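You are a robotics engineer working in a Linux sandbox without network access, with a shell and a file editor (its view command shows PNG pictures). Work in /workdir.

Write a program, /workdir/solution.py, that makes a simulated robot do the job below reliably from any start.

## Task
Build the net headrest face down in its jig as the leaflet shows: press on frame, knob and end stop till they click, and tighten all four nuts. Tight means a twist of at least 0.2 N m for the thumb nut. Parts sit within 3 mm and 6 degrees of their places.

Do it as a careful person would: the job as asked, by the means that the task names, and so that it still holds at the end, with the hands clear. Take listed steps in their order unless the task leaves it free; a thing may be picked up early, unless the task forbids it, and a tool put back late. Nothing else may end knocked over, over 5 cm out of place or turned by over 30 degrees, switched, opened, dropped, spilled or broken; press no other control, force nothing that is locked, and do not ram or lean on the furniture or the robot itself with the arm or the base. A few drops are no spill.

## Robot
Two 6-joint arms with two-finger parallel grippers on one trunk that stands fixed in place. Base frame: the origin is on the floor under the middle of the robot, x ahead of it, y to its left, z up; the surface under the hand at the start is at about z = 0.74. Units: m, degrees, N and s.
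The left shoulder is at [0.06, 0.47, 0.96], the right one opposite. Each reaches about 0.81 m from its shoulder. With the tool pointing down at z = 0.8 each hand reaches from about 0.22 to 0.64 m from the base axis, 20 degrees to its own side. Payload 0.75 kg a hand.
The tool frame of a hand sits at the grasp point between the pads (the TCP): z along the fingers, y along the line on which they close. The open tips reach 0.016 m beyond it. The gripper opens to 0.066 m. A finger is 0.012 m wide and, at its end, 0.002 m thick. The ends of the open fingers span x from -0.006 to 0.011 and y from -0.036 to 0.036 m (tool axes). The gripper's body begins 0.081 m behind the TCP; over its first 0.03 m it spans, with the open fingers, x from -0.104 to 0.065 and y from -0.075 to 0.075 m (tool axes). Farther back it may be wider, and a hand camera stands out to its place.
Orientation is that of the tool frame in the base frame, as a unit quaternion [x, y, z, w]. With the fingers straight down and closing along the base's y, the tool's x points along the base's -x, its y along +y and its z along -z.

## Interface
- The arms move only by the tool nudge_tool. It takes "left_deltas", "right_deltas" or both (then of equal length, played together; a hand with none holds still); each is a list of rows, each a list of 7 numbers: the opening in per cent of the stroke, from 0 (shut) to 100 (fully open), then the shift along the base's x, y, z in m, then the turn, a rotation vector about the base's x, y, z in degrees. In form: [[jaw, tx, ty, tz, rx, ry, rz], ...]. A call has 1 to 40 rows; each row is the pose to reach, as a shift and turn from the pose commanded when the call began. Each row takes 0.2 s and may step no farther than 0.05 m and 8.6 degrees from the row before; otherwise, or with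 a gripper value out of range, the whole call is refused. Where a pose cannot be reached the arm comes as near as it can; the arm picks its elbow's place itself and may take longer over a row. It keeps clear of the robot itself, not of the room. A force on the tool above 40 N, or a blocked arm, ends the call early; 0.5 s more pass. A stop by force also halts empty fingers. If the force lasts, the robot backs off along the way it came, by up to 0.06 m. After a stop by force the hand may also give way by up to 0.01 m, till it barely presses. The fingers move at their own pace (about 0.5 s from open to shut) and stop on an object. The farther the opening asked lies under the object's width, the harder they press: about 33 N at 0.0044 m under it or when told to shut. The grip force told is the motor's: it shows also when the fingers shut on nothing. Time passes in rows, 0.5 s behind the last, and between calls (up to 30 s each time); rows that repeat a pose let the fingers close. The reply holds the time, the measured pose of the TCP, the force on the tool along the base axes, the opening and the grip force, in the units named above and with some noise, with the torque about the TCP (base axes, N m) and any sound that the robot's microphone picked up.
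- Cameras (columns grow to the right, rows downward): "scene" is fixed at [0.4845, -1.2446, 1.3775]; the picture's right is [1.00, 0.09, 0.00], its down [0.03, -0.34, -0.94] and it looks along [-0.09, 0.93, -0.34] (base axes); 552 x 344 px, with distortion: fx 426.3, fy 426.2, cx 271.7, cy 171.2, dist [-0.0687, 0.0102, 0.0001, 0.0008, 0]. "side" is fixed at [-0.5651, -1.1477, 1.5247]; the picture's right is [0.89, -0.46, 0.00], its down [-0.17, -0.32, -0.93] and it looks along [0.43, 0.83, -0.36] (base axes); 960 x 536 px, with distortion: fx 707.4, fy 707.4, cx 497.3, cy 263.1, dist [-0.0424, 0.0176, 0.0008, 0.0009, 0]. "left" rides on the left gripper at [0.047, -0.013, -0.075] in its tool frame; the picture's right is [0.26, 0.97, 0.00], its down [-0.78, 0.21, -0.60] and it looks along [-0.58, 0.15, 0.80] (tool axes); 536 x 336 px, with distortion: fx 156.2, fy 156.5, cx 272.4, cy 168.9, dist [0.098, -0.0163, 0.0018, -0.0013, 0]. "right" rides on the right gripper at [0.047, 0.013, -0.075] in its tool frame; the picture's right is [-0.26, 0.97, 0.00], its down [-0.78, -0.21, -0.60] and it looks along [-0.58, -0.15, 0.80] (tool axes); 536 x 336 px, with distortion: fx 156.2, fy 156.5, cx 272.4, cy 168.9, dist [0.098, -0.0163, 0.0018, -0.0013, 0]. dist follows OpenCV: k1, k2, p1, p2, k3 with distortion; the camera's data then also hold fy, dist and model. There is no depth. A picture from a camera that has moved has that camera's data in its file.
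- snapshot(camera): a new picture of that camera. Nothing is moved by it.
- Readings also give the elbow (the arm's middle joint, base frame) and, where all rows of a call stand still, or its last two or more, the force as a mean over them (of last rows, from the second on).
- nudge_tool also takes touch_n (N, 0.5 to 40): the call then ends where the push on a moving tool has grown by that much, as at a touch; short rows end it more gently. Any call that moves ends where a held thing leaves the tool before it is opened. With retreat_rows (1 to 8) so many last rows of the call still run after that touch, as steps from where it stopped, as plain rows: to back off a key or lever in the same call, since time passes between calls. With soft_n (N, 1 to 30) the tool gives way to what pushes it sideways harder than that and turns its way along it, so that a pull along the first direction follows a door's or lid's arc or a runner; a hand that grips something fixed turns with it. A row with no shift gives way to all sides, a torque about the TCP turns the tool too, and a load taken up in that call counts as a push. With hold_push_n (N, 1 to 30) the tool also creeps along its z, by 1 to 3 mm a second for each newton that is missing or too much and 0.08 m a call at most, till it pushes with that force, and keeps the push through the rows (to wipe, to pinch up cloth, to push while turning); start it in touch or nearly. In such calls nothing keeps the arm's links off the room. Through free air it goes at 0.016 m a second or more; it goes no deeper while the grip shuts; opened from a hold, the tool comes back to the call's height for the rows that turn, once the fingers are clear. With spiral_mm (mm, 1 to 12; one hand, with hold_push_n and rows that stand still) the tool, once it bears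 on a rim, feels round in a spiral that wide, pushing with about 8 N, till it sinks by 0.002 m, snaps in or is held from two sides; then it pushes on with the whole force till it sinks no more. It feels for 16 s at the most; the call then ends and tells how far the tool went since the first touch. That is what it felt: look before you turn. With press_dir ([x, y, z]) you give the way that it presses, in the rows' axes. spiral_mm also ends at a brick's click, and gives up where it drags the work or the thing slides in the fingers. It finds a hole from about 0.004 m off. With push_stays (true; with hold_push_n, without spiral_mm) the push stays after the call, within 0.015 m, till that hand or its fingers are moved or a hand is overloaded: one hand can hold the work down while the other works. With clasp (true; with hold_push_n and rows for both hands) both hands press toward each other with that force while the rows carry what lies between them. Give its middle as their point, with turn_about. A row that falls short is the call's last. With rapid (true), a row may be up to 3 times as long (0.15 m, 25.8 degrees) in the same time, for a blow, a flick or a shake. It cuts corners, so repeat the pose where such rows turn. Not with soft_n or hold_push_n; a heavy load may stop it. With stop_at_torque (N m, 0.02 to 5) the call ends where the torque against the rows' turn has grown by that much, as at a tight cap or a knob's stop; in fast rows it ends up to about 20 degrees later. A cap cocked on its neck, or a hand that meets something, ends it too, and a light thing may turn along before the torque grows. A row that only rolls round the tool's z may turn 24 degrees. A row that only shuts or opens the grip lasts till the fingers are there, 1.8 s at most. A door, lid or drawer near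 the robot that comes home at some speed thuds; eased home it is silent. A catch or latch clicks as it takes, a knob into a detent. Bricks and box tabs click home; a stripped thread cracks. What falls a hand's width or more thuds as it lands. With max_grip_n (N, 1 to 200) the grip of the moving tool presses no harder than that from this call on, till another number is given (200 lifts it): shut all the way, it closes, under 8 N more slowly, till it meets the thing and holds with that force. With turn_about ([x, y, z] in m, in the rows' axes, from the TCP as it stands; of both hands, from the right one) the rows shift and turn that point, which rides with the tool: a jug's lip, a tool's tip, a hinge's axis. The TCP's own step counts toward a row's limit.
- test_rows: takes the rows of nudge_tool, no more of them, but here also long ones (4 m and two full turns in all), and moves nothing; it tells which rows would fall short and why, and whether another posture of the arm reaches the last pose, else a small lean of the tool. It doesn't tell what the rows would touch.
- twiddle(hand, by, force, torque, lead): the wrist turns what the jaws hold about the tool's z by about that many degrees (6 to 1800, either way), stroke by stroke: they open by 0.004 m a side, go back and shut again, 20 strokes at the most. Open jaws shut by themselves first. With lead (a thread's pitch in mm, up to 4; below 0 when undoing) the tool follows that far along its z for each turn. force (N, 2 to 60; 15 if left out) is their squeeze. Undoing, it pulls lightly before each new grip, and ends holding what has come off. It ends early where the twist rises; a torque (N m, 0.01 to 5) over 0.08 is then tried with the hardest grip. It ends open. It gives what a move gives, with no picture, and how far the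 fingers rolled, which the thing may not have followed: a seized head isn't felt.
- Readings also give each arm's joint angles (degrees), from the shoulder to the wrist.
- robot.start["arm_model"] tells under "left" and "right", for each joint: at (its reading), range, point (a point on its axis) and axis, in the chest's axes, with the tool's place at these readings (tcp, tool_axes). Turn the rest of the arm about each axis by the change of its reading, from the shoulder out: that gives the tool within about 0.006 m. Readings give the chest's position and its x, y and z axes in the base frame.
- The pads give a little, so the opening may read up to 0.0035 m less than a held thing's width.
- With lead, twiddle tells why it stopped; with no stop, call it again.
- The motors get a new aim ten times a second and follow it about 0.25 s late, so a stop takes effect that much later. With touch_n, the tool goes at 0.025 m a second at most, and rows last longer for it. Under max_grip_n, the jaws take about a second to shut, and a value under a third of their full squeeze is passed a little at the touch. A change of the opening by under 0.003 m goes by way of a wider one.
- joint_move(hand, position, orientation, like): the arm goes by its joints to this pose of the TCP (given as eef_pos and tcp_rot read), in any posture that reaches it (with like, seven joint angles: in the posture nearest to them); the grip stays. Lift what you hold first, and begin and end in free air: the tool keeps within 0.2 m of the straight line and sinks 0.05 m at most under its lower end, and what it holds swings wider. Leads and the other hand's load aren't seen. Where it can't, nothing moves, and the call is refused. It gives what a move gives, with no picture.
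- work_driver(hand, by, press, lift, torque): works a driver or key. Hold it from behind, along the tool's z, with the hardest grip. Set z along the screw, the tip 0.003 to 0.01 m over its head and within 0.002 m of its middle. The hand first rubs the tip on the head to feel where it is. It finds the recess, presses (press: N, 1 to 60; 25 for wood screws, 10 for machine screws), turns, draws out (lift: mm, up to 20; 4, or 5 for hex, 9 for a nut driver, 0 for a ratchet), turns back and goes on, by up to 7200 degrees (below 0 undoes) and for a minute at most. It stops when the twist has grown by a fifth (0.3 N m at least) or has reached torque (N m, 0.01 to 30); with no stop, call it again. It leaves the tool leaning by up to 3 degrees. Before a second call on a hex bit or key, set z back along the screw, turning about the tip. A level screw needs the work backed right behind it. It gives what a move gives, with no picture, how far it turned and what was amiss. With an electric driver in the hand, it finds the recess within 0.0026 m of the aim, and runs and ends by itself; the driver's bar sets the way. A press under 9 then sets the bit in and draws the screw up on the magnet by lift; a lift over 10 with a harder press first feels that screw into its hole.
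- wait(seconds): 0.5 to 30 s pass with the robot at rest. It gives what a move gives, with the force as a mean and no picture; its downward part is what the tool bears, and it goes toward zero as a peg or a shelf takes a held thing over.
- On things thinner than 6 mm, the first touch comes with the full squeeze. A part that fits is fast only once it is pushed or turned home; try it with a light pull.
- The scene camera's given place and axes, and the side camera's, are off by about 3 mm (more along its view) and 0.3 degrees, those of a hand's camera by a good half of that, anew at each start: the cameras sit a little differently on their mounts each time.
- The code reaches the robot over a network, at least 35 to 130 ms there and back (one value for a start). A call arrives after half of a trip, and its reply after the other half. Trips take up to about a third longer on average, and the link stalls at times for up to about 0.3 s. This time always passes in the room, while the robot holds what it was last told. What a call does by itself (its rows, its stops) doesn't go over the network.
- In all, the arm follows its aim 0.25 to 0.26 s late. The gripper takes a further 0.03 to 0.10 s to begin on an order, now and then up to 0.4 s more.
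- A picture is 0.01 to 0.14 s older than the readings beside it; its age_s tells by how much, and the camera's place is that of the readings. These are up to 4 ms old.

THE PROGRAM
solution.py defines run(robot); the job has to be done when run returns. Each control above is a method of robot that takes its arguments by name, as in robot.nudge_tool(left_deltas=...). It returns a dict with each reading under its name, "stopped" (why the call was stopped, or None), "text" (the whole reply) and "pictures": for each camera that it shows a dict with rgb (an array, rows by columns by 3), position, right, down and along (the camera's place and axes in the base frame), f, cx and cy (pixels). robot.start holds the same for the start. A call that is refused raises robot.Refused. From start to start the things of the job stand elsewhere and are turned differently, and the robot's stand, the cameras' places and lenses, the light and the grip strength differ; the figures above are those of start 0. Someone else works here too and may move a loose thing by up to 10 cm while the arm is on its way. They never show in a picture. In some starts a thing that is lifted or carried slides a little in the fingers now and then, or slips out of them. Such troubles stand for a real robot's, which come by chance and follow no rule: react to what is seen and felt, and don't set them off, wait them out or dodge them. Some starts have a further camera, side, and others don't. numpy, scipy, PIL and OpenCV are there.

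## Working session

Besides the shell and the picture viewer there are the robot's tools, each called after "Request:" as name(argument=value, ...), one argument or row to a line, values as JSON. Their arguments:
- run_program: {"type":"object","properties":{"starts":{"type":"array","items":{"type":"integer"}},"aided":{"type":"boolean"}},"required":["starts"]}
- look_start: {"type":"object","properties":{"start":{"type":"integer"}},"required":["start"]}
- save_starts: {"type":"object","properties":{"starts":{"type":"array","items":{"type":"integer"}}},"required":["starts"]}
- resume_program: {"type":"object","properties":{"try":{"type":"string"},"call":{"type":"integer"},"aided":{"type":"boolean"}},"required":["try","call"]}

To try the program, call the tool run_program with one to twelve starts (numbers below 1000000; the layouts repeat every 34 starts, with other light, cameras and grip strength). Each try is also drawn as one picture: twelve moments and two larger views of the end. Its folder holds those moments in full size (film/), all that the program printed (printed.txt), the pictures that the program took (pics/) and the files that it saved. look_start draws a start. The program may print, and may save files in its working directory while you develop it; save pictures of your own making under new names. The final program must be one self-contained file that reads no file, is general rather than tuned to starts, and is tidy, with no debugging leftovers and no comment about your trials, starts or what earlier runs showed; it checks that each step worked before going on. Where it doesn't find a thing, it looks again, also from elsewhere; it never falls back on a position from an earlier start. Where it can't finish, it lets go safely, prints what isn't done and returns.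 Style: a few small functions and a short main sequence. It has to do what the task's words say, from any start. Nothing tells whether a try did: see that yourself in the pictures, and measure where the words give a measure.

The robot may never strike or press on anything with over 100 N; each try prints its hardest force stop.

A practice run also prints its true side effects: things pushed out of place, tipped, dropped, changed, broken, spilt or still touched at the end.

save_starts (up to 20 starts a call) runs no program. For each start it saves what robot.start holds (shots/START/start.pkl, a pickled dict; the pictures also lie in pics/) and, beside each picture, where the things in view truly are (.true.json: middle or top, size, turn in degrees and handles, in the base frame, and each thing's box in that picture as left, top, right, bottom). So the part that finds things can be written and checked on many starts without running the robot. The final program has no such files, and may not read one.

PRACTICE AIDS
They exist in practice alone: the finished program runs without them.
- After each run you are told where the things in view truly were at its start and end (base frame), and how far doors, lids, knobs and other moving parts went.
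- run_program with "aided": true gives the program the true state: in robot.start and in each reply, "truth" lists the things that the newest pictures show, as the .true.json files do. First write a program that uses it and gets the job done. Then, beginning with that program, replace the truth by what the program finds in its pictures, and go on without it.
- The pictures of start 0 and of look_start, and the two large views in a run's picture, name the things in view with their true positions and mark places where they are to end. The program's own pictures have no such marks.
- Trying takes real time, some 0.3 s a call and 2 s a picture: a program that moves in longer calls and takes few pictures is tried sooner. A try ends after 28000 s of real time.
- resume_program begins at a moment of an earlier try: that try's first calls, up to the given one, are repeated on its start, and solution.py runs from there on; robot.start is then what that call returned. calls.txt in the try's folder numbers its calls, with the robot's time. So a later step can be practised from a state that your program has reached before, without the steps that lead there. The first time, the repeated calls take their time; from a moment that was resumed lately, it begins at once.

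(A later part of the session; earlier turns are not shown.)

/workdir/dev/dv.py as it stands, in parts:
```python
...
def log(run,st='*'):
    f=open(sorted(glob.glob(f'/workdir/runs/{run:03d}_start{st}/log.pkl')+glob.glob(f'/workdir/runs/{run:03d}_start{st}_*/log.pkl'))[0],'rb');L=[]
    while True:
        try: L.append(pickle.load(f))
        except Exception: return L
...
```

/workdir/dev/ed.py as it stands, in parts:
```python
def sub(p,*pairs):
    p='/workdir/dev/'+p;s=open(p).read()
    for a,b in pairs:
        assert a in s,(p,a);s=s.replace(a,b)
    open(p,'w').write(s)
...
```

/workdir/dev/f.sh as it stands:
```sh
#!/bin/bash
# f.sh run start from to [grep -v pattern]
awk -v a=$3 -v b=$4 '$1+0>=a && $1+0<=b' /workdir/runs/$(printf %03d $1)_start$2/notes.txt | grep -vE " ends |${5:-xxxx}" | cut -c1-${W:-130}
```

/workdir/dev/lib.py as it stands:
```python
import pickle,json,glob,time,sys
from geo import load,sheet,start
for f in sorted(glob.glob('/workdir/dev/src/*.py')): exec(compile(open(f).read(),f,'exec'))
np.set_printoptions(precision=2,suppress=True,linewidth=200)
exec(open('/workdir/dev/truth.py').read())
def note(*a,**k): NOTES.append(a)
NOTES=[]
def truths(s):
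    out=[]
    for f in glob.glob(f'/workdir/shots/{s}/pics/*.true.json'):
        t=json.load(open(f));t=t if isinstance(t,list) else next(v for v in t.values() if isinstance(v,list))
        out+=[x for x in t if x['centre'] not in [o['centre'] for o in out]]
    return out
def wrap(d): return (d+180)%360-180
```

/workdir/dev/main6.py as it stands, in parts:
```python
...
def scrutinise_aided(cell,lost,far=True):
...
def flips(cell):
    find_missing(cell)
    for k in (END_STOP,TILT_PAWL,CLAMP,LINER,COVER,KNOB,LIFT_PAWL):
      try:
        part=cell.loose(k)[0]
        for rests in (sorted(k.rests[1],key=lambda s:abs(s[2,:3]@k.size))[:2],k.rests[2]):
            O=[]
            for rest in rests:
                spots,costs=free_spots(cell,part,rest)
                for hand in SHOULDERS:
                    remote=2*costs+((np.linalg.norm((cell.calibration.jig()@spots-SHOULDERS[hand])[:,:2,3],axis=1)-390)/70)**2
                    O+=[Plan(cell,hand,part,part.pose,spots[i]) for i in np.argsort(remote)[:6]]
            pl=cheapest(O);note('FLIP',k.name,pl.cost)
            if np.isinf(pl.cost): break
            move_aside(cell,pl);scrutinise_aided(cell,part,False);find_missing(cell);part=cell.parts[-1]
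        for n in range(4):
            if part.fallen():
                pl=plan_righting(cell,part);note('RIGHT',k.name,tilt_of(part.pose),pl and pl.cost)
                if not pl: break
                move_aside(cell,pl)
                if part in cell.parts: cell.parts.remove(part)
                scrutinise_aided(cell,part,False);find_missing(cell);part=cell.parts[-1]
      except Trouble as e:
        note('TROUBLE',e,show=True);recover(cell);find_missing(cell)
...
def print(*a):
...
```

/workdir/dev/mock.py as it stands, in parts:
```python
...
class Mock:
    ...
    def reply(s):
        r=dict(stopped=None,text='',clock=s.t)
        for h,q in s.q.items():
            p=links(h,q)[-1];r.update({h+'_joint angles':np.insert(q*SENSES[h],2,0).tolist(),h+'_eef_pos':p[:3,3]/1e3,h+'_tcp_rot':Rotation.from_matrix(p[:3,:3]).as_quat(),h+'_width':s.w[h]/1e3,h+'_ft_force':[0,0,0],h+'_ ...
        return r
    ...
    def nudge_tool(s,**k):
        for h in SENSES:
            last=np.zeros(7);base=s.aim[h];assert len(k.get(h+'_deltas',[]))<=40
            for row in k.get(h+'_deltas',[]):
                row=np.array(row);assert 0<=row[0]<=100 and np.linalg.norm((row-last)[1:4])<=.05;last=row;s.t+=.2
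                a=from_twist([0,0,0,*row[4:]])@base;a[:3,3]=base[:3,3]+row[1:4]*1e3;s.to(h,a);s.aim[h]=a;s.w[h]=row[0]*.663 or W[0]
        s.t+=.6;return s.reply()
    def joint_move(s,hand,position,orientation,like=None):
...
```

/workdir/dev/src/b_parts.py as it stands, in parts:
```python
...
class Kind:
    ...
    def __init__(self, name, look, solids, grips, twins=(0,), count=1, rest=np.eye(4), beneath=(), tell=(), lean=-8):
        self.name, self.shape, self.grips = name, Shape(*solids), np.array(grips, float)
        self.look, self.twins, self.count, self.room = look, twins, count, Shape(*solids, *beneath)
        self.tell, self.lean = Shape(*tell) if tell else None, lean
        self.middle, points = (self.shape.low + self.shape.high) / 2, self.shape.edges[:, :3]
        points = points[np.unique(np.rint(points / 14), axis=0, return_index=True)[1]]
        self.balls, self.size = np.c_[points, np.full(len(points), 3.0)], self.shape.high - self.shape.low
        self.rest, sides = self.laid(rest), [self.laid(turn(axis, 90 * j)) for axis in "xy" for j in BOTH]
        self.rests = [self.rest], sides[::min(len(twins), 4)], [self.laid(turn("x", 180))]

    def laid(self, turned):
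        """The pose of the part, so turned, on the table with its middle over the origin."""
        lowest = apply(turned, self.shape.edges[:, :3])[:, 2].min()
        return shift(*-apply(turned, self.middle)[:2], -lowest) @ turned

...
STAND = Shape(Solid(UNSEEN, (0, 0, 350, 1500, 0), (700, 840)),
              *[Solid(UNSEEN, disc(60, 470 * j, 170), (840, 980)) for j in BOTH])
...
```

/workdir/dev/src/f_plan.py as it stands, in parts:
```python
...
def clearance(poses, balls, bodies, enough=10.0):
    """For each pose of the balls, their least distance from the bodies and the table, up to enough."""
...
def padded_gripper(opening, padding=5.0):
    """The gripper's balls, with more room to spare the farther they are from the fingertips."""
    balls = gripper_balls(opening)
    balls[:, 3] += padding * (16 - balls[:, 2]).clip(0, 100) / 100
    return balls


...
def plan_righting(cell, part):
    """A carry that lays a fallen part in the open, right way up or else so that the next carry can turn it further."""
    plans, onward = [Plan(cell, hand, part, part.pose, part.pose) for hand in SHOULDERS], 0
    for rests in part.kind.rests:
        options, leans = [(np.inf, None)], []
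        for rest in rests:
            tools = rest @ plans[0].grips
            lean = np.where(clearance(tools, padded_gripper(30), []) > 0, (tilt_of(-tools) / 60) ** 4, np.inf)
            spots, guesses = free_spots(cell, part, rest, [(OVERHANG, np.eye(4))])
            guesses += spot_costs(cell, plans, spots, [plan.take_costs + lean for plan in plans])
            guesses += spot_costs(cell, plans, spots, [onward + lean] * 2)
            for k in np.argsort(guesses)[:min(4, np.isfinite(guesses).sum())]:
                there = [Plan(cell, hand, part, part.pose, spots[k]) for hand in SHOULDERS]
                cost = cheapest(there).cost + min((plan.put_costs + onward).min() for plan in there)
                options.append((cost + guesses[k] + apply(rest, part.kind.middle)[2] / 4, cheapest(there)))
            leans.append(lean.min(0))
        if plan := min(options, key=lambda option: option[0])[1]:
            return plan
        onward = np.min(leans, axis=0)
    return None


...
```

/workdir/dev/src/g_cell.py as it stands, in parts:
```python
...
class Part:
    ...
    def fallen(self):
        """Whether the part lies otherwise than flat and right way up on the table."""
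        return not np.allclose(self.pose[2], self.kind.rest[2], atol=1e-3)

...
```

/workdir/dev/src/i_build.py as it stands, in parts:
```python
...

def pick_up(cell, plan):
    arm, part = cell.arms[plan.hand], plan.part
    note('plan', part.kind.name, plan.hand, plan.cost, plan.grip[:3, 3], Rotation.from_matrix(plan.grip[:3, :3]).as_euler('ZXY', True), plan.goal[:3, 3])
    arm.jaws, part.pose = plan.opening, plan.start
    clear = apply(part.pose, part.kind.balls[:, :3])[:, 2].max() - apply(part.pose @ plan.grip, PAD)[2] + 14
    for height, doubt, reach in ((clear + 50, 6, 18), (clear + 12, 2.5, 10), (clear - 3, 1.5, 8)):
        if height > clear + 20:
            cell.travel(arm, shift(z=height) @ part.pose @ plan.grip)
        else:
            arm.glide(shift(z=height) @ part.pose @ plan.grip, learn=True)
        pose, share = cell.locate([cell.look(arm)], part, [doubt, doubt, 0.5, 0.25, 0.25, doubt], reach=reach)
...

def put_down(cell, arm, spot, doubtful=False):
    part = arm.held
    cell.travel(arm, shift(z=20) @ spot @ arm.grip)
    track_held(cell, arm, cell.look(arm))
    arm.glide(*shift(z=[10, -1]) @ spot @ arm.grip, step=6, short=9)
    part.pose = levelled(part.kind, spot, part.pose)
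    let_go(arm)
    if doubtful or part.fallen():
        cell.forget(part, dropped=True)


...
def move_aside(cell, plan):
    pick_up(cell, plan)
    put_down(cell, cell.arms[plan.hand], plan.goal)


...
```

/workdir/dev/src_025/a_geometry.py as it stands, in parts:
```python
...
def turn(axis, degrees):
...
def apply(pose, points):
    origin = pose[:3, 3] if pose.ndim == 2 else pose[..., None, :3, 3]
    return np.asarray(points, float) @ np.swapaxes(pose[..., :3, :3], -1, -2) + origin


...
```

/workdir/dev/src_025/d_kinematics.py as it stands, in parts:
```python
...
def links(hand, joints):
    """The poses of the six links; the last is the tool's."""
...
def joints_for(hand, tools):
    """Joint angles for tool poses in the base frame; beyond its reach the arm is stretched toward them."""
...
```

```bash
cd /workdir/dev; cat > e1.py <<'E'
from ed import *
sub('src/i_build.py',('''    pick_up(cell, plan)
    put_down(cell, cell.arms[plan.hand], plan.goal)
''','''    fallen = plan.part.fallen()
    pick_up(cell, plan)
    put_down(cell, cell.arms[plan.hand], plan.goal, doubtful=fallen)
'''),('''def put_down(cell, arm, spot, doubtful=False):
''','''def put_down(cell, arm, spot, doubtful):
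    """Lays the held part on a spot; where it is doubtful how it then lies, it will be looked at again."""
'''),('if doubtful or part.fallen():','if doubtful:'))
sub('src/b_parts.py',('''        self.rests = [self.rest], sides[::min(len(twins), 4)], [self.laid(turn("x", 180))]''',
'''        sides = [side for side in sides[::min(len(twins), 4)] if abs(side[2, :3] @ self.size) < 60]
        self.rests = [self.rest], sides, [self.laid(turn("x", 180))]'''))
sub('src/f_plan.py',('    for rests in part.kind.rests:\n        options','    for rests in filter(None, part.kind.rests):\n        options'))
sub('main6.py',('move_aside(cell,pl);scrutinise_aided(cell,part,False)','move_aside(cell,pl);cell.parts=[p for p in cell.parts if p is not part];scrutinise_aided(cell,part,False)'))
sub('mock.py',("        s.t+=.6;return s.reply()","        s.t+=.6;s.n=getattr(s,'n',0)+('stop_at_torque' in k);return dict(s.reply(),stopped='the torque grew' if 'stop_at_torque' in k and s.n%5>2 else None)"))
E
python e1.py; cat mockx.py | head -30; ./mk.sh main6.py "TIGHT=1;AIDED=0;MODES={}"; time python mock.py 0 | tail; tail -32 /tmp/mock0/notes.txt | cut -c1-120 | head -12
```

```text
_n=Mock.nudge_tool;CNT=[0]
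def nn(s,**k):
    r=_n(s,**k)
    if 'stop_at_torque' in k:
        CNT[0]+=1
        if CNT[0]%16 in(14,15): r['stopped']='torque'
    return r
Mock.nudge_tool=nn
_s=Mock.snapshot
def ss(s,camera):
    r=_s(s,camera if camera in SENSES else 'left');p=[t for t in s.start['truth'] if t['name']=='headrest post'][0]['centre']
    r['truth']=[dict(name='thumb nut',centre=[p[0]-.1,p[1]+y,.747],yaw=0,tilt=0,foot_top_z=[.74,.754]) for y in (.8,.85)];return r
Mock.snapshot=ss
def sj(view):
    p=[t for t in m.start['truth'] if t['name']=='headrest post'][0]['centre'];return 1,(np.array(p[:2])*1e3+[47-550,396])*(sys._getframe(1).f_code.co_name=='find_jig')
G['spot_jig']=sj
def ident(cell,views):
    T=m.start['truth']+ss(m,'left')['truth'];j=np.array([t for t in T if t['name']=='headrest post'][0]['centre'][:2])*1e3+[47,395]
    cell.parts=[Part(NAMES[t['name']],shift(*-j,-740)@true_pose(t)) for t in T if t['name'] in NAMES]
G['identify']=ident;G['find_leaflet']=lambda v,o:shift(160)

_ph=G['push_home']
def ph(cell,arm,seat,*a):
    arm.clicks+=seat.kind in SNAPPING;return _ph(cell,arm,seat,*a)
G['push_home']=ph
if 'true_part' in G: G['true_part']=lambda cell,V,lost:(lost,dict(tilt=tilt_of(lost.pose),foot_top_z=[.74]))
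_pp=G['plan_path'];STAT=[]
def pp(cell,arm,goal):
    t=time.time();P=_pp(cell,arm,goal);t=time.time()-t;Q=np.array([arm.joints,*P]);c=cell.calibration
    ~~~~~~^^^^^^^^^^^^^^^^^^^^^^^^^^^^^^^^^^^^^^^^^^^^^^^^^^^^^^^^^^^^
  File "/workdir/solution.py", line 1990, in insert
    return _insert(cell,arm,seat,place)
  File "/workdir/solution.py", line 1809, in insert
    if push_home(cell, arm, seat, place, goal, min(2.7 + attempt / 4, 4)):
       ~~~~~~~~~^^^^^^^^^^^^^^^^^^^^^^^^^^^^^^^^^^^^^^^^^^^^^^^^^^^^^^^^^
  File "<string>", line 25, in ph
NameError: name 'SNAPPING' is not defined

mock 0 done at 194 s, cpu 12
6 3s jig [(1, array([-20., -29.])), (1, array([-20., -29.]))]
37 97s == step 0 net panel cpu 5
69 171s plan net panel left 5.12 [-53.7 6.3 22.9] [90.0 -8.0 -156.0] [0.0 0.0 10.0]
71 174s seen [0.0 0.0 0.0 0.0 0.0 0.0] 0.80
73 176s seen [0.0 0.0 0.0 0.0 0.0 0.0] 0.80
75 178s seen [0.0 0.0 0.0 0.0 0.0 0.0] 0.80
76 180s at grip [-0.0 -0.0 -0.0 -0.0 0.0 0.0]
77 181s width 15.68 16.68 [-0.0 -0.0 -0.0 -0.0 0.0 0.0]
79 183s held [0.0 0.0 0.0 -0.0 -0.0 0.0] 0.80 [0.0 0.0 0.0 -0.0 -0.0 0.0] 0.80
81 188s held [-0.0 0.0 0.0 0.0 0.0 0.0] 0.80 [-0.0 0.0 0.0 0.0 0.0 0.0] 0.80
83 190s held [-0.0 0.0 0.0 0.0 0.0 -0.0] 0.80 [-0.0 0.0 0.0 0.0 0.0 -0.0] 0.80
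85 191s held [0.0 0.0 0.0 -0.0 0.0 -0.0] 0.80 [0.0 0.0 0.0 -0.0 0.0 -0.0] 0.80
real	0m12.466s
user	0m12.424s
sys	0m0.196s
```

```bash
cd /workdir/dev; sed -i "s/seat.kind in SNAPPING/bool(seat.snaps)/; s/if CNT\[0\]%16 in(14,15): r\['stopped'\]='torque'/r['stopped']='torque grew' if CNT[0]%15 in (14,0) else None/" mockx.py; python mock.py 0 | tail -3; grep -E "turn|strokes|again" /tmp/mock0/notes.txt | tail -8
```

```text
792 1800s ALL DONE
mock 0 done at 1806 s, cpu 84
718 1635s turn 25.00 24 [-0.2 -0.2 0.0 -0.0 0.0 -0.0] 0.22 False
722 1649s turn 25.00 24 [-0.2 -0.2 0.0 -0.0 0.0 -0.0] 0.22 False
726 1664s turn 25.00 24 [-0.2 -0.2 0.0 -0.0 0.0 -0.0] 0.22 False
730 1679s turn 25.00 24 [-0.2 -0.2 0.0 -0.0 0.0 -0.0] 0.22 False
734 1693s turn 25.00 24 [-0.2 -0.2 0.0 -0.0 0.0 -0.0] 0.22 False
739 1709s turn 25.00 24 [-0.2 -0.2 0.0 -0.0 0.0 -0.0] 0.22 True
744 1725s turn 25.00 6 [0.0 -0.0 -0.1 0.0 0.0 -0.0] 0.32 True
746 1728s turned 2565.00
```

Request:
run_program(
  starts=[55,56,57,59,62,64,65,70],
  aided=true,
)

```text
start 55: the program ran to its end; ended at 4286 s after 1850 calls; force stops 6, the hardest at 56 N; side effects: none; picture: runs/026_start55/film.png
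truly, at the start (base frame, m): net panel middle [0.552, 0.259, 0.751], turned 1.0 degrees; neck cushion middle [0.609, -0.238, 0.751], turned 4.0 degrees; tilt pawl middle [0.378, -0.431, 0.747], turned 45.0 degrees; collar saddle middle [0.663, -0.167, 0.77], turned -16.0 degrees; lift pawl middle [0.409, -0.261, 0.746], turned -28.0 degrees; headrest post middle [0.533, -0.375, 0.752], turned -90.0 degrees; collar cover middle [0.481, -0.145, 0.746], turned 147.0 degrees; pivot liner middle [0.362, -0.353, 0.748], turned -24.0 degrees; pivot clamp middle [0.367, 0.187, 0.746], turned -87.0 degrees; pivot liner middle [0.301, -0.302, 0.748], turned -35.0 degrees; pivot clamp middle [0.425, 0.137, 0.746], turned -30.0 degrees; headrest frame middle [0.513, 0.462, 0.769], turned 149.0 degrees; coat knob middle [0.318, 0.298, 0.754], turned -167.0 degrees; end stop middle [0.321, -0.048, 0.747], turned 122.0 degrees; thumb nut middle [0.322, 0.064, 0.747], turned 147.0 degrees; thumb nut middle [0.392, -0.138, 0.747], turned 74.0 degrees
truly, at the end (base frame, m): net panel middle [0.581, 0.019, 0.761], turned -90.0 degrees; neck cushion middle [0.554, 0.018, 0.763], turned 90.0 degrees; tilt pawl middle [0.56, 0.019, 0.79], turned 90.0 degrees; collar saddle middle [0.431, 0.021, 0.826], turned 90.0 degrees; lift pawl middle [0.431, 0.021, 0.81], turned 90.0 degrees; headrest post middle [0.449, 0.02, 0.813], turned -91.0 degrees; collar cover middle [0.431, 0.021, 0.839], turned -90.0 degrees; pivot liner middle [0.539, -0.021, 0.791], turned 89.0 degrees; pivot clamp middle [0.539, -0.034, 0.805], turned -89.0 degrees; pivot liner middle [0.539, 0.059, 0.791], turned 90.0 degrees; pivot clamp middle [0.54, 0.071, 0.805], turned 90.0 degrees; headrest frame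 middle [0.581, 0.019, 0.795], turned -90.0 degrees; coat knob middle [0.318, 0.298, 0.754], turned -167.0 degrees; end stop middle [0.321, -0.048, 0.747], turned 122.0 degrees; thumb nut middle [0.608, 0.082, 0.759], turned -166.0 degrees; thumb nut middle [0.539, -0.045, 0.825], turned -46.0 degrees
198 492s TROUBLE the tilt pawl has slid too far in the fingers
303 793s TROUBLE the tilt pawl doesn't sit right
549 1416s TROUBLE the liner doesn't go into its place
633 1604s TROUBLE the liner doesn't go into its place
717 1792s TROUBLE the liner doesn't go into its place
801 1981s TROUBLE the liner doesn't go into its place
885 2170s TROUBLE the liner doesn't go into its place
969 2363s TROUBLE the liner doesn't go into its place
1244 2958s TROUBLE the clamp doesn't go into its place
1337 3152s TROUBLE the clamp doesn't go into its place
1423 3328s TROUBLE the clamp doesn't go into its place
1609 3701s TROUBLE the thumb nut doesn't go into its place
1693 3864s TROUBLE the thumb nut doesn't go into its place
1767 4031s TROUBLE the thumb nut doesn't sit right
1850 4286s TROUBLE no hand gets a grip on the thumb nut
1850 4286s TROUBLE no hand gets a grip on the thumb nut
1850 4286s 'dev stop'

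start 56: the program ran to its end; ended at 2832 s after 1107 calls; force stops 0; side effects: none; picture: runs/026_start56/film.png
truly, at the start (base frame, m): net panel middle [0.512, 0.263, 0.751], turned 0.0 degrees; neck cushion middle [0.59, -0.276, 0.751], turned 0.0 degrees; tilt pawl middle [0.354, -0.153, 0.747], turned 37.0 degrees; collar saddle middle [0.59, -0.184, 0.77], turned -140.0 degrees; lift pawl middle [0.372, -0.339, 0.746], turned -150.0 degrees; headrest post middle [0.533, -0.375, 0.752], turned -90.0 degrees; collar cover middle [0.417, -0.225, 0.746], turned 17.0 degrees; pivot liner middle [0.347, 0.092, 0.748], turned -166.0 degrees; pivot clamp middle [0.355, 0.364, 0.746], turned -127.0 degrees; pivot liner middle [0.404, -0.135, 0.748], turned -54.0 degrees; pivot clamp middle [0.456, 0.118, 0.746], turned 57.0 degrees; headrest frame middle [0.588, 0.462, 0.769], turned 160.0 degrees; coat knob middle [0.326, 0.22, 0.754], turned -95.0 degrees; end stop middle [0.343, -0.1, 0.747], turned -18.0 degrees; thumb nut middle [0.328, 0.155, 0.747], turned 1.0 degrees; thumb nut middle [0.327, -0.005, 0.747], turned 0.0 degrees
truly, at the end (base frame, m): net panel middle [0.58, 0.019, 0.761], turned -90.0 degrees; neck cushion middle [0.552, 0.02, 0.763], turned 90.0 degrees; collar saddle middle [0.43, 0.02, 0.826], turned -91.0 degrees; headrest post middle [0.447, 0.02, 0.813], turned -91.0 degrees; collar cover middle [0.431, 0.02, 0.839], turned -90.0 degrees; pivot liner middle [0.538, 0.059, 0.791], turned 89.0 degrees; pivot clamp middle [0.537, -0.032, 0.805], turned -91.0 degrees; pivot liner middle [0.537, -0.021, 0.791], turned 89.0 degrees; pivot clamp middle [0.538, 0.071, 0.805], turned 90.0 degrees; headrest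 frame middle [0.58, 0.019, 0.795], turned -90.0 degrees; coat knob middle [0.488, 0.02, 0.846], turned -156.0 degrees; end stop middle [0.36, 0.021, 0.84], turned -18.0 degrees; thumb nut middle [0.538, 0.083, 0.819], turned 44.0 degrees; thumb nut middle [0.43, -0.02, 0.852], turned -8.0 degrees; thumb nut middle [0.538, -0.045, 0.819], turned -149.0 degrees; thumb nut middle [0.431, 0.06, 0.852], turned -159.0 degrees
77 229s TROUBLE the fingers missed the net panel
289 681s TROUBLE the right arm was held up (stopped in row 16 (right hand): the held thing left the tool; the com
449 1044s TROUBLE the clamp doesn't sit right
522 1284s TROUBLE the clamp doesn't sit right
1106 2825s ALL DONE

start 57: the program ran to its end; ended at 1937 s after 856 calls; force stops 0; side effects: none; picture: runs/026_start57/film.png
truly, at the start (base frame, m): net panel middle [0.529, 0.285, 0.751], turned 0.0 degrees; neck cushion middle [0.556, -0.28, 0.751], turned -4.0 degrees; tilt pawl middle [0.358, -0.013, 0.747], turned -96.0 degrees; collar saddle middle [0.613, -0.194, 0.77], turned -143.0 degrees; lift pawl middle [0.43, -0.149, 0.746], turned 179.0 degrees; headrest post middle [0.533, -0.375, 0.752], turned -90.0 degrees; collar cover middle [0.592, -0.491, 0.746], turned 156.0 degrees; pivot liner middle [0.489, -0.167, 0.748], turned -101.0 degrees; pivot clamp middle [0.346, 0.216, 0.746], turned 65.0 degrees; pivot liner middle [0.428, -0.262, 0.748], turned -116.0 degrees; pivot clamp middle [0.346, 0.075, 0.746], turned 152.0 degrees; headrest frame middle [0.514, 0.443, 0.769], turned -9.0 degrees; coat knob middle [0.48, 0.158, 0.754], turned 98.0 degrees; end stop middle [0.374, -0.093, 0.747], turned 35.0 degrees; thumb nut middle [0.347, 0.148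, 0.747], turned -120.0 degrees; thumb nut middle [0.32, -0.176, 0.747], turned -105.0 degrees
truly, at the end (base frame, m): net panel middle [0.58, 0.02, 0.761], turned -91.0 degrees; neck cushion middle [0.551, 0.019, 0.763], turned 89.0 degrees; tilt pawl middle [0.558, 0.02, 0.79], turned -91.0 degrees; collar saddle middle [0.43, 0.02, 0.826], turned -91.0 degrees; lift pawl middle [0.431, 0.02, 0.81], turned 90.0 degrees; headrest post middle [0.448, 0.021, 0.813], turned -91.0 degrees; collar cover middle [0.431, 0.021, 0.839], turned -90.0 degrees; pivot liner middle [0.538, 0.06, 0.791], turned 89.0 degrees; pivot clamp middle [0.537, -0.031, 0.805], turned -91.0 degrees; pivot liner middle [0.537, -0.019, 0.791], turned 89.0 degrees; pivot clamp middle [0.539, 0.073, 0.805], turned 90.0 degrees; headrest frame middle [0.58, 0.02, 0.795], turned -91.0 degrees; coat knob middle [0.48, 0.158, 0.754], turned 98.0 degrees; end stop middle [0.374, -0.093, 0.747], turned 35.0 degrees; thumb nut middle [0.458, -0.104, 0.747], turned 139.0 degrees; thumb nut middle [0.537, -0.044, 0.819], turned 102.0 degrees
190 461s TROUBLE the left arm was held up (stopped in row 11 (left hand): the held thing left the tool; the comma
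814 1850s TROUBLE a thumb nut doesn't screw down
820 1862s TROUBLE a thumb nut doesn't screw down
825 1871s TROUBLE a thumb nut doesn't screw down
831 1884s TROUBLE a thumb nut doesn't screw down
836 1893s TROUBLE a thumb nut doesn't screw down
841 1902s TROUBLE a thumb nut doesn't screw down
847 1914s TROUBLE a thumb nut doesn't screw down
853 1926s TROUBLE a thumb nut doesn't screw down
855 1929s TROUBLE Not done: tighten thumb nut, tighten thumb nut, fit knob, fit end stop

start 59: the program ran to its end; ended at 1982 s after 816 calls; force stops 0; side effects: none; picture: runs/026_start59/film.png
truly, at the start (base frame, m): net panel middle [0.482, 0.225, 0.751], turned -1.0 degrees; neck cushion middle [0.549, -0.317, 0.751], turned 12.0 degrees; tilt pawl middle [0.255, -0.374, 0.747], turned 120.0 degrees; collar saddle middle [0.606, -0.224, 0.771], turned 26.0 degrees; lift pawl middle [0.322, -0.355, 0.746], turned 163.0 degrees; headrest post middle [0.483, -0.425, 0.752], turned -90.0 degrees; collar cover middle [0.363, -0.21, 0.746], turned -86.0 degrees; pivot liner middle [0.343, -0.468, 0.748], turned -66.0 degrees; pivot clamp middle [0.341, 0.05, 0.746], turned -149.0 degrees; pivot liner middle [0.315, -0.075, 0.748], turned 171.0 degrees; pivot clamp middle [0.277, 0.032, 0.746], turned -78.0 degrees; headrest frame middle [0.518, 0.385, 0.769], turned 6.0 degrees; coat knob middle [0.341, 0.117, 0.754], turned -12.0 degrees; end stop middle [0.266, -0.191, 0.747], turned -30.0 degrees; thumb nut middle [0.333, 0.388, 0.747], turned 128.0 degrees; thumb nut middle [0.26, -0.255, 0.747], turned 66.0 degrees
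truly, at the end (base frame, m): net panel middle [0.53, -0.031, 0.761], turned -90.0 degrees; neck cushion middle [0.502, -0.031, 0.763], turned 89.0 degrees; tilt pawl middle [0.508, -0.031, 0.79], turned -91.0 degrees; collar saddle middle [0.38, -0.031, 0.826], turned 89.0 degrees; lift pawl middle [0.38, -0.031, 0.81], turned 90.0 degrees; headrest post middle [0.398, -0.03, 0.813], turned -91.0 degrees; collar cover middle [0.381, -0.03, 0.839], turned -91.0 degrees; pivot liner middle [0.489, 0.01, 0.791], turned 90.0 degrees; pivot clamp middle [0.488, 0.022, 0.805], turned 90.0 degrees; pivot liner middle [0.488, -0.071, 0.791], turned -91.0 degrees; pivot clamp middle [0.488, -0.083, 0.805], turned -91.0 degrees; headrest frame middle [0.53, -0.031, 0.795], turned -90.0 degrees; coat knob middle [0.438, -0.031, 0.846], turned -72.0 degrees; end stop middle [0.31, -0.029, 0.84], turned -30.0 degrees; thumb nut middle [0.38, 0.01, 0.852], turned 118.0 degrees; thumb nut middle [0.38, -0.07, 0.852], turned 33.0 degrees
815 1976s ALL DONE

start 62: the program ran to its end; ended at 554 s after 166 calls; force stops 0; side effects: none; picture: runs/026_start62/film.png
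truly, at the start (base frame, m): net panel middle [0.48, 0.2, 0.751], turned 7.0 degrees; neck cushion middle [0.57, -0.322, 0.751], turned 16.0 degrees; tilt pawl middle [0.438, -0.156, 0.747], turned 144.0 degrees; collar saddle middle [0.572, -0.22, 0.77], turned -153.0 degrees; lift pawl middle [0.327, -0.384, 0.746], turned 177.0 degrees; headrest post middle [0.483, -0.425, 0.752], turned -90.0 degrees; collar cover middle [0.355, -0.246, 0.746], turned -131.0 degrees; pivot liner middle [0.635, -0.125, 0.748], turned -43.0 degrees; pivot clamp middle [0.309, -0.039, 0.746], turned -180.0 degrees; pivot liner middle [0.322, -0.488, 0.748], turned 60.0 degrees; pivot clamp middle [0.281, 0.258, 0.746], turned -128.0 degrees; headrest frame middle [0.531, 0.419, 0.769], turned -147.0 degrees; coat knob middle [0.325, 0.072, 0.754], turned -107.0 degrees; end stop middle [0.254, -0.241, 0.747], turned -115.0 degrees; thumb nut middle [0.267, 0.02, 0.747], turned -140.0 degrees; thumb nut middle [0.297, -0.122, 0.747], turned -9.0 degrees
truly, at the end (base frame, m): net panel middle [0.48, 0.2, 0.751], turned 7.0 degrees; neck cushion middle [0.57, -0.322, 0.751], turned 16.0 degrees; tilt pawl middle [0.438, -0.156, 0.747], turned 144.0 degrees; collar saddle middle [0.572, -0.22, 0.77], turned -153.0 degrees; lift pawl middle [0.327, -0.384, 0.746], turned 177.0 degrees; headrest post middle [0.483, -0.425, 0.752], turned -90.0 degrees; collar cover middle [0.355, -0.246, 0.746], turned -131.0 degrees; pivot liner middle [0.635, -0.125, 0.748], turned -43.0 degrees; pivot clamp middle [0.309, -0.039, 0.746], turned -180.0 degrees; pivot liner middle [0.322, -0.488, 0.748], turned 60.0 degrees; pivot clamp middle [0.281, 0.258, 0.746], turned -128.0 degrees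; headrest frame middle [0.531, 0.419, 0.769], turned -147.0 degrees; coat knob middle [0.325, 0.072, 0.754], turned -107.0 degrees; end stop middle [0.254, -0.241, 0.747], turned -115.0 degrees; thumb nut middle [0.267, 0.02, 0.747], turned -140.0 degrees; thumb nut middle [0.297, -0.122, 0.747], turned -9.0 degrees
166 554s TROUBLE the clamp isn't to be seen
166 554s 'dev stop'

start 64: the program ran to its end; ended at 483 s after 197 calls; force stops 0; side effects: none; picture: runs/026_start64/film.png
truly, at the start (base frame, m): net panel middle [0.512, 0.263, 0.751], turned 0.0 degrees; neck cushion middle [0.58, -0.289, 0.751], turned -2.0 degrees; tilt pawl middle [0.532, -0.228, 0.747], turned -29.0 degrees; collar saddle middle [0.663, -0.185, 0.77], turned -116.0 degrees; lift pawl middle [0.378, -0.439, 0.746], turned 88.0 degrees; headrest post middle [0.533, -0.375, 0.752], turned -90.0 degrees; collar cover middle [0.434, -0.198, 0.746], turned -8.0 degrees; pivot liner middle [0.416, 0.175, 0.748], turned 102.0 degrees; pivot clamp middle [0.404, 0.119, 0.746], turned 179.0 degrees; pivot liner middle [0.345, -0.126, 0.748], turned -80.0 degrees; pivot clamp middle [0.327, 0.118, 0.746], turned 110.0 degrees; headrest frame middle [0.509, 0.43, 0.769], turned 4.0 degrees; coat knob middle [0.324, 0.421, 0.754], turned 84.0 degrees; end stop middle [0.407, -0.135, 0.747], turned -112.0 degrees; thumb nut middle [0.438, -0.084, 0.747], turned -149.0 degrees; thumb nut middle [0.579, -0.187, 0.747], turned -77.0 degrees
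truly, at the end (base frame, m): net panel middle [0.581, 0.019, 0.761], turned -90.0 degrees; neck cushion middle [0.553, 0.019, 0.763], turned 90.0 degrees; tilt pawl middle [0.348, -0.005, 0.747], turned -109.0 degrees; collar saddle middle [0.663, -0.185, 0.77], turned -116.0 degrees; lift pawl middle [0.378, -0.439, 0.746], turned 88.0 degrees; headrest post middle [0.533, -0.375, 0.752], turned -90.0 degrees; collar cover middle [0.434, -0.198, 0.746], turned -8.0 degrees; pivot liner middle [0.416, 0.175, 0.748], turned 102.0 degrees; pivot clamp middle [0.404, 0.119, 0.746], turned 179.0 degrees; pivot liner middle [0.345, -0.126, 0.748], turned -80.0 degrees; pivot clamp middle [0.327, 0.118, 0.746], turned 110.0 degrees; headrest frame middle [0.581, 0.019, 0.795], turned -90.0 degrees; coat knob middle [0.324, 0.421, 0.754], turned 84.0 degrees; end stop middle [0.407, -0.135, 0.747], turned -112.0 degrees; thumb nut middle [0.438, -0.084, 0.747], turned -149.0 degrees; thumb nut middle [0.579, -0.187, 0.747], turned -77.0 degrees
167 437s TROUBLE the left arm was held up (None)
171 442s TROUBLE the left arm was held up (None)
175 447s TROUBLE the left arm was held up (None)
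179 452s TROUBLE the left arm was held up (None)
183 457s TROUBLE the left arm was held up (None)
187 462s TROUBLE the left arm was held up (None)
191 467s TROUBLE the left arm was held up (None)
195 472s TROUBLE the left arm was held up (None)
195 472s TROUBLE Not done: fit tilt pawl, fit liner, fit liner, fit saddle, fit lift pawl, fit post, fit clamp, fit clamp, fit

start 65: the program ran to its end; ended at 1213 s after 603 calls; force stops 0; side effects: none; picture: runs/026_start65/film.png
truly, at the start (base frame, m): net panel middle [0.518, 0.052, 0.751], turned -1.0 degrees; neck cushion middle [0.709, -0.482, 0.751], turned -177.0 degrees; tilt pawl middle [0.533, -0.492, 0.747], turned 31.0 degrees; collar saddle middle [0.595, -0.385, 0.771], turned -10.0 degrees; lift pawl middle [0.343, -0.403, 0.746], turned -78.0 degrees; headrest post middle [0.533, -0.575, 0.752], turned -90.0 degrees; collar cover middle [0.456, -0.388, 0.746], turned 10.0 degrees; pivot liner middle [0.353, -0.032, 0.748], turned -165.0 degrees; pivot clamp middle [0.42, -0.065, 0.746], turned -128.0 degrees; pivot liner middle [0.594, -0.444, 0.748], turned -178.0 degrees; pivot clamp middle [0.337, -0.339, 0.746], turned 51.0 degrees; headrest frame middle [0.524, 0.222, 0.769], turned 5.0 degrees; coat knob middle [0.325, 0.059, 0.754], turned 127.0 degrees; end stop middle [0.428, -0.282, 0.747], turned -45.0 degrees; thumb nut middle [0.37, -0.175, 0.747], turned 56.0 degrees; thumb nut middle [0.399, -0.682, 0.747], turned 171.0 degrees
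truly, at the end (base frame, m): net panel middle [0.581, -0.179, 0.761], turned -90.0 degrees; neck cushion middle [0.551, -0.18, 0.763], turned -90.0 degrees; tilt pawl middle [0.559, -0.179, 0.79], turned 90.0 degrees; collar saddle middle [0.43, -0.181, 0.826], turned -90.0 degrees; lift pawl middle [0.429, -0.181, 0.81], turned -91.0 degrees; headrest post middle [0.448, -0.181, 0.813], turned -90.0 degrees; collar cover middle [0.429, -0.181, 0.839], turned 90.0 degrees; pivot liner middle [0.539, -0.219, 0.791], turned 90.0 degrees; pivot clamp middle [0.539, -0.231, 0.805], turned -89.0 degrees; pivot liner middle [0.538, -0.139, 0.791], turned 90.0 degrees; pivot clamp middle [0.539, -0.127, 0.805], turned 89.0 degrees; headrest frame middle [0.581, -0.179, 0.795], turned -90.0 degrees; coat knob middle [0.325, 0.059, 0.754], turned 127.0 degrees; end stop middle [0.428, -0.282, 0.747], turned -45.0 degrees; thumb nut middle [0.539, -0.243, 0.825], turned -105.0 degrees; thumb nut middle [0.594, -0.108, 0.759], turned -168.0 degrees
540 1030s TROUBLE the thumb nut doesn't sit right
603 1212s TROUBLE no hand gets a grip on the thumb nut
603 1212s TROUBLE no hand gets a grip on the thumb nut
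603 1212s 'dev stop'

start 70: the program ran to its end; ended at 3270 s after 1408 calls; force stops 6, the hardest at 40 N; side effects: none; picture: runs/026_start70/film.png
truly, at the start (base frame, m): net panel middle [0.556, 0.202, 0.751], turned 5.0 degrees; neck cushion middle [0.59, -0.328, 0.751], turned -2.0 degrees; tilt pawl middle [0.422, -0.085, 0.747], turned 159.0 degrees; collar saddle middle [0.66, -0.21, 0.77], turned -171.0 degrees; lift pawl middle [0.411, -0.469, 0.746], turned -99.0 degrees; headrest post middle [0.583, -0.425, 0.752], turned -90.0 degrees; collar cover middle [0.449, -0.179, 0.746], turned 5.0 degrees; pivot liner middle [0.382, -0.293, 0.748], turned -86.0 degrees; pivot clamp middle [0.498, 0.079, 0.746], turned -58.0 degrees; pivot liner middle [0.567, -0.232, 0.748], turned -72.0 degrees; pivot clamp middle [0.394, 0.057, 0.746], turned -176.0 degrees; headrest frame middle [0.61, 0.41, 0.769], turned 30.0 degrees; coat knob middle [0.387, 0.129, 0.754], turned -81.0 degrees; end stop middle [0.43, -0.236, 0.747], turned -76.0 degrees; thumb nut middle [0.426, -0.005, 0.747], turned -26.0 degrees; thumb nut middle [0.687, -0.277, 0.747], turned 136.0 degrees
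truly, at the end (base frame, m): net panel middle [0.63, -0.03, 0.761], turned -90.0 degrees; neck cushion middle [0.603, -0.03, 0.763], turned 90.0 degrees; collar saddle middle [0.48, -0.029, 0.826], turned -90.0 degrees; lift pawl middle [0.48, -0.029, 0.81], turned 89.0 degrees; headrest post middle [0.497, -0.029, 0.813], turned -91.0 degrees; collar cover middle [0.48, -0.029, 0.839], turned 89.0 degrees; pivot liner middle [0.587, -0.07, 0.791], turned 89.0 degrees; pivot clamp middle [0.588, 0.022, 0.805], turned 89.0 degrees; pivot liner middle [0.588, 0.01, 0.791], turned 89.0 degrees; pivot clamp middle [0.587, -0.082, 0.805], turned -90.0 degrees; headrest frame middle [0.63, -0.03, 0.795], turned -90.0 degrees; coat knob middle [0.538, -0.03, 0.846], turned -106.0 degrees; thumb nut middle [0.48, -0.069, 0.852], turned 137.0 degrees; thumb nut middle [0.48, 0.011, 0.852], turned 130.0 degrees; thumb nut middle [0.588, 0.034, 0.819], turned 150.0 degrees; thumb nut middle [0.587, -0.094, 0.819], turned 151.0 degrees
216 562s TROUBLE the frame has slid too far in the fingers
286 721s TROUBLE the frame doesn't go into its place
320 821s TROUBLE the frame has slid too far in the fingers
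374 951s TROUBLE the frame has slid too far in the fingers
421 1072s TROUBLE the frame has slid too far in the fingers
487 1225s TROUBLE the fingers missed the tilt pawl
780 1825s TROUBLE the thumb nut isn't where it was
1407 3263s ALL DONE
```

```bash
cd /workdir/dev; W=330 ./f.sh 26 64 160 171 "truth|step"; echo; W=120 ./f.sh 26 62 0 170 "truth|step" | grep -v "leaflet" | awk '/found/ && !/clamp/ {printf "%s%s %s; ", $4,$5,$6; next} {print}'; cat > a.py <<'E'
from dv import *
L=log(26,64)
for l in L:
    if l['kind']=='nudge_tool' and 160<=l['call']<=172: print(l['call'],l['r']['left_joint angles'],l['r']['left_eef_pos'],len(l['args'].get('left_deltas',[])))
E
python a.py
```

```text
161 417s plan tilt pawl left 2.70 [8.9 0.0 20.8] [-0.0 0.0 -140.0] [-21.3 0.0 43.3]
165 435s seen [-1.2 -1.0 -0.0 -0.0 -0.0 -0.4] 0.96
167 437s TROUBLE the left arm was held up (None)
167 437s plan tilt pawl left 2.73 [8.9 0.0 20.8] [-0.0 0.0 -140.0] [-21.3 0.0 43.3]
169 440s seen [0.1 0.1 -0.1 -0.0 -0.0 0.6] 0.93
171 442s TROUBLE the left arm was held up (None)
171 442s plan tilt pawl left 2.78 [8.9 0.0 20.8] [-0.0 0.0 -140.0] [-21.3 0.0 43.3]

6 2s jig [(np.float32(0.54061943), array([-30.,   0.])), (np.float32(1.1423138), array([-30., -40.]))]
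cover1.91 [-174.5; liner1.83 [104.5; liftpawl 1.77; cushion1.76 [39.9; liner1.72 [-208.0; tiltpawl 1.71; endstop 1.71; netpanel 1.60; knob1.58 [-204.8; 73 205s found clamp 1.57 [-220.0 -8.9] 89.84
saddle1.57 [42.6; post1.49 [46.5; thumbnut 1.47; thumbnut 1.37; thumbnut 1.37; frame1.44 [2.6; thumbnut 1.40; 118 381s fallen clamp 29:0.50-0.01 28:0.41-0.01 174:0.27-0.22 157:0.35-0.20 [-211.7 16.6 7.5]
160 529s fallen clamp 3:1.08-0.00 3:0.92-0.00 171:0.89-0.32 172:0.62-0.28 [-249.4 287.8 6.1]
166 554s fallen clamp 4:0.93-0.00 3:0.77-0.00 167:0.54-0.32 167:0.31-0.32 [-249.4 287.4 6.3]
166 554s TROUBLE the clamp isn't to be seen
166 554s 'dev stop'
166 554s end cpu 99
160 [0.0, -35.5, 0.0, 125.1, -0.2, 80.1, -0.2] [0.2699, 0.4706, 1.0444] 0
161 [0.0, -35.5, 0.0, 125.1, -0.2, 80.1, -0.2] [0.2699, 0.4706, 1.0445] 0
162 [0.0, -35.5, 0.0, 125.1, -0.2, 80.1, -0.2] [0.2699, 0.4706, 1.0445] 0
163 [68.7, 30.4, 0.0, 92.8, -55.0, 40.1, -91.2] [0.355, 0.0032, 0.8793] 40
164 [72.1, 36.4, 0.0, 92.7, -62.1, 35.6, -90.1] [0.3268, -0.0223, 0.8325] 7
166 [72.1, 36.9, 0.0, 92.7, -63.0, 35.2, -89.0] [0.3268, -0.0228, 0.8281] 7
168 [71.8, 36.4, 0.0, 92.7, -62.0, 35.1, -90.3] [0.3288, -0.0224, 0.832] 10
170 [71.9, 37.2, 0.0, 92.7, -62.9, 34.8, -89.2] [0.328, -0.0226, 0.8252] 7
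172 [72.1, 36.9, 0.0, 92.2, -61.2, 36.0, -90.6] [0.3269, -0.0225, 0.8294] 9
```

```bash
cd /workdir/dev; W=140 ./f.sh 26 57 795 820 "truth|step"; grep -E "strokes|turned|again|True| rest|truth" /workdir/runs/026_start57/notes.txt | awk '$1>470 && $1<815' | cut -c1-110
```

```text
797 1802s REPLY nudge_tool stopped in row 13 (left hand): the torque grew by the amount asked; the commanded pose is now the measured one | 
798 1803s turn 24.50 10 [1.0 -0.5 -0.1 0.2 0.1 -3.1] 0.22 True
802 1813s REPLY nudge_tool stopped in row 12 (left hand): the torque grew by the amount asked; the commanded pose is now the measured one | 
803 1814s turn 24.50 3 [-1.1 0.4 -0.7 -0.7 0.2 3.3] 0.32 True
805 1818s turned 2257.50
806 1818s rest [0.0 0.3 1.0 0.4 -2.0 0.1] 0.67
806 1818s strokes right 23 [-0.1 0.1 -1.0]
811 1842s turn 24.80 22 [3.3 -0.1 7.0 0.7 -0.4 -0.0] 0.22 False
812 1843s REPLY nudge_tool None | heard: thud
814 1850s TROUBLE a thumb nut doesn't screw down
816 1854s strokes right 23 [-0.1 0.1 -1.0]
818 1858s again [-1.4 -1.2 -4.5 -0.3 0.2 0.2]
820 1862s TROUBLE a thumb nut doesn't screw down
474 1029s rest [0.9 0.4 -2.3 -1.6 5.0 -0.6] 0.73
474 1029s truth [-40.0 -52.0 65.0] -1.00 0 [59.0 72.0]
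474 1029s truth [-234.0 55.0 6.0] 242.00 0 [0.0 13.0]
499 1086s rest [0.7 -0.3 1.3 1.6 1.6 -0.7] 0.57
499 1086s truth [-40.0 -52.0 65.0] -1.00 0 [59.0 72.0]
499 1086s truth [-41.0 52.0 65.0] 180.00 0 [59.0 72.0]
523 1134s rest [0.4 0.2 0.2 0.0 0.2 0.1] 0.86
523 1134s truth [-149.0 1.0 99.0] 0.00 0 [93.0 105.0]
545 1169s rest [-1.3 -0.1 0.8 -0.8 0.9 0.0] 0.71
545 1169s truth [-233.0 128.0 7.0] -30.00 0 [0.0 14.0]
545 1169s truth [-43.0 -64.0 85.0] 226.00 0 [78.0 92.0]
568 1210s rest [-1.8 -1.2 1.6 2.0 0.1 0.1] 0.80
568 1210s truth [-233.0 128.0 7.0] -30.00 0 [0.0 14.0]
568 1210s truth [-43.0 -64.0 85.0] 226.00 0 [78.0 92.0]
590 1243s rest [-2.0 -1.1 -0.2 1.1 -0.5 -0.0] 0.74
590 1243s truth [-151.0 -39.0 118.0] 70.00 0 [111.0 125.0]
590 1243s truth [-43.0 -64.0 85.0] 226.00 0 [78.0 92.0]
617 1294s rest [-1.3 -0.7 -1.8 1.9 0.1 0.0] 0.81
617 1294s truth [-150.0 -39.0 118.0] 70.00 0 [111.0 125.0]
617 1294s truth [-43.0 -64.0 85.0] 226.00 0 [78.0 92.0]
617 1294s strokes right 14 [0.0 0.4 -0.9]
620 1310s again [-0.7 -1.6 -2.7 -0.4 0.4 -0.2]
712 1554s turn 24.50 8 [-0.2 0.9 -0.5 -0.1 0.0 -1.4] 0.22 True
717 1562s turn 24.10 1 [-1.1 -1.9 1.6 -0.3 -0.7 3.7] 0.32 True
719 1566s turned 2212.50
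720 1566s rest [-0.4 1.0 -0.1 1.8 -0.1 0.1] 0.60
720 1566s truth [-150.0 -39.0 118.0] 70.00 0 [111.0 125.0]
720 1566s truth [-43.0 -64.0 79.0] 192.00 0 [72.0 86.0]
720 1566s strokes left 17 [0.4 0.2 -0.9]
798 1803s turn 24.50 10 [1.0 -0.5 -0.1 0.2 0.1 -3.1] 0.22 True
803 1814s turn 24.50 3 [-1.1 0.4 -0.7 -0.7 0.2 3.3] 0.32 True
805 1818s turned 2257.50
806 1818s rest [0.0 0.3 1.0 0.4 -2.0 0.1] 0.67
806 1818s truth [-150.0 -39.0 118.0] 70.00 0 [111.0 125.0]
806 1818s truth [-43.0 -64.0 79.0] 192.00 0 [72.0 86.0]
806 1818s strokes right 23 [-0.1 0.1 -1.0]
814 1850s truth [-150.0 -39.0 118.0] 70.00 0 [111.0 125.0]
814 1850s truth [-43.0 -64.0 79.0] 192.00 0 [72.0 86.0]
```

```bash
cd /workdir/dev; cat > a.py <<'E'
from dv import *
L=log(26,64)
print([l['r']['text'] for l in L if l['kind']=='nudge_tool' and l['call']==166][0][:600])
for f in L:
    if f['kind']=='follow' and f['call']==164: print(f['q'],links('left',f['q'])[:,:3,3]);T=links('left',f['q'])[-1];print(T);b=padded_gripper(40);print(clearance(T,b,[(STAND,np.eye(4))],100),apply(T,[(-101.5,0,-95.7),(-111,0,-117),(0,75,-96),(0,-75,-96),(60,0,-84)]))
L=log(26,57)
for f in L:
    if f['kind']=='follow' and 807<=f['call']<=811: print(f['call'],'goal',f['path'][-1][:5].round(1),'cmd',(joints_for(f['hand'],f['aim'])-f['path'][-1])[:5],'got',(f['q']-f['path'][-1])[:5],'trim',f['trim'][1:3],'last',(f['path'][-1]-f['path'][-2])[1:3],f['err'][:3])
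E
python a.py; grep -l "out of reach" /workdir/runs/02*/notes.txt; grep -h "out of reach" /workdir/runs/02[3-6]*/notes.txt | cut -c1-250 | sed 's/^[0-9]* [0-9]*s//; s/[0-9.]\+/N/g' | sort | uniq -c
```

```text
clock: 436.1
left_eef_pos: [0.3268, -0.0228, 0.8281]
left_tcp_rot: [0.897, -0.239, 0.367, 0.059]
left_ft_force: [0.6, -1.1, 3.5]
left_wrist_torque: [0.12, -0.05, 0.17]
left_width: 0.0436
left_grasp_force: 0.1
left_joint angles: [72.1, 36.9, 0.0, 92.7, -63.0, 35.2, -89.0]
left_elbow: [0.1301, 0.2531, 1.1641]
left hand out of reach, approached as far as the arm can: row 1 (row 1: the arm would meet the robot's body; short by 0.005 m and 0.0 degrees)
right_eef_pos: [0.2704, -0.4695, 1.0427]
right_tcp_rot: [0.0, 0.996, 0.002, 0.087]
right_ft_force: [2.1, -1.4, 1.3]
right_wrist_torque: [0.06, 0.17,
[-72.12  36.36  92.72  62.07  35.61  90.06] [[  60.    470.    960.  ]
 [  60.    470.    960.  ]
 [ 129.33  255.11 1166.3 ]
 [ 200.83   33.46  977.2 ]
 [ 200.83   33.46  977.2 ]
 [ 326.81  -22.31  832.5 ]]
[[  0.62  -0.47   0.63 326.81]
 [ -0.39  -0.88  -0.28 -22.31]
 [  0.69  -0.07  -0.72 832.5 ]
 [  0.     0.     0.     1.  ]]
-4.875657644438462 [[203.91  43.69 832.2 ]
 [184.63  53.31 841.11]
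 [230.9  -61.42 896.62]
 [301.66  70.39 907.43]
 [310.83 -22.09 934.48]]
807 goal [  0. -35. 125.  -0.  80.] cmd [ 0.08 -0.64  0.09 -0.03 -0.3 ] got [-0.02 -0.14  0.1   0.09 -0.01] trim [-0.07  0.17] last [-0.01  0.79] [-0.51  0.2  -0.06]
808 goal [48.2 53.5 35.   8.4 89.2] cmd [ 0.06 -2.66  0.23  0.3  -0.32] got [ 0.2  -0.44  0.44  0.23 -0.03] trim [-0.3   0.31] last [-0.2  2.3] [-2.74  1.11  2.21]
809 goal [48.2 53.8 39.9  8.4 84. ] cmd [-0.28 -0.57  0.06  0.04 -0.31] got [-0.15  0.03 -0.26 -0.07  0.19] trim [-0.13  0.14] last [0.18 0.61] [ 1.5  -0.88  1.03]
811 goal [53.7 53.3 40.7 -7.6 83.3] cmd [ 0.04 -0.58 -0.58  0.06 -0.02] got [-0.31 -0.51 -0.35  0.11  0.01] trim [-0.14  0.24] last [ 1.31 -2.51] [ 3.34 -0.07  6.96]
```

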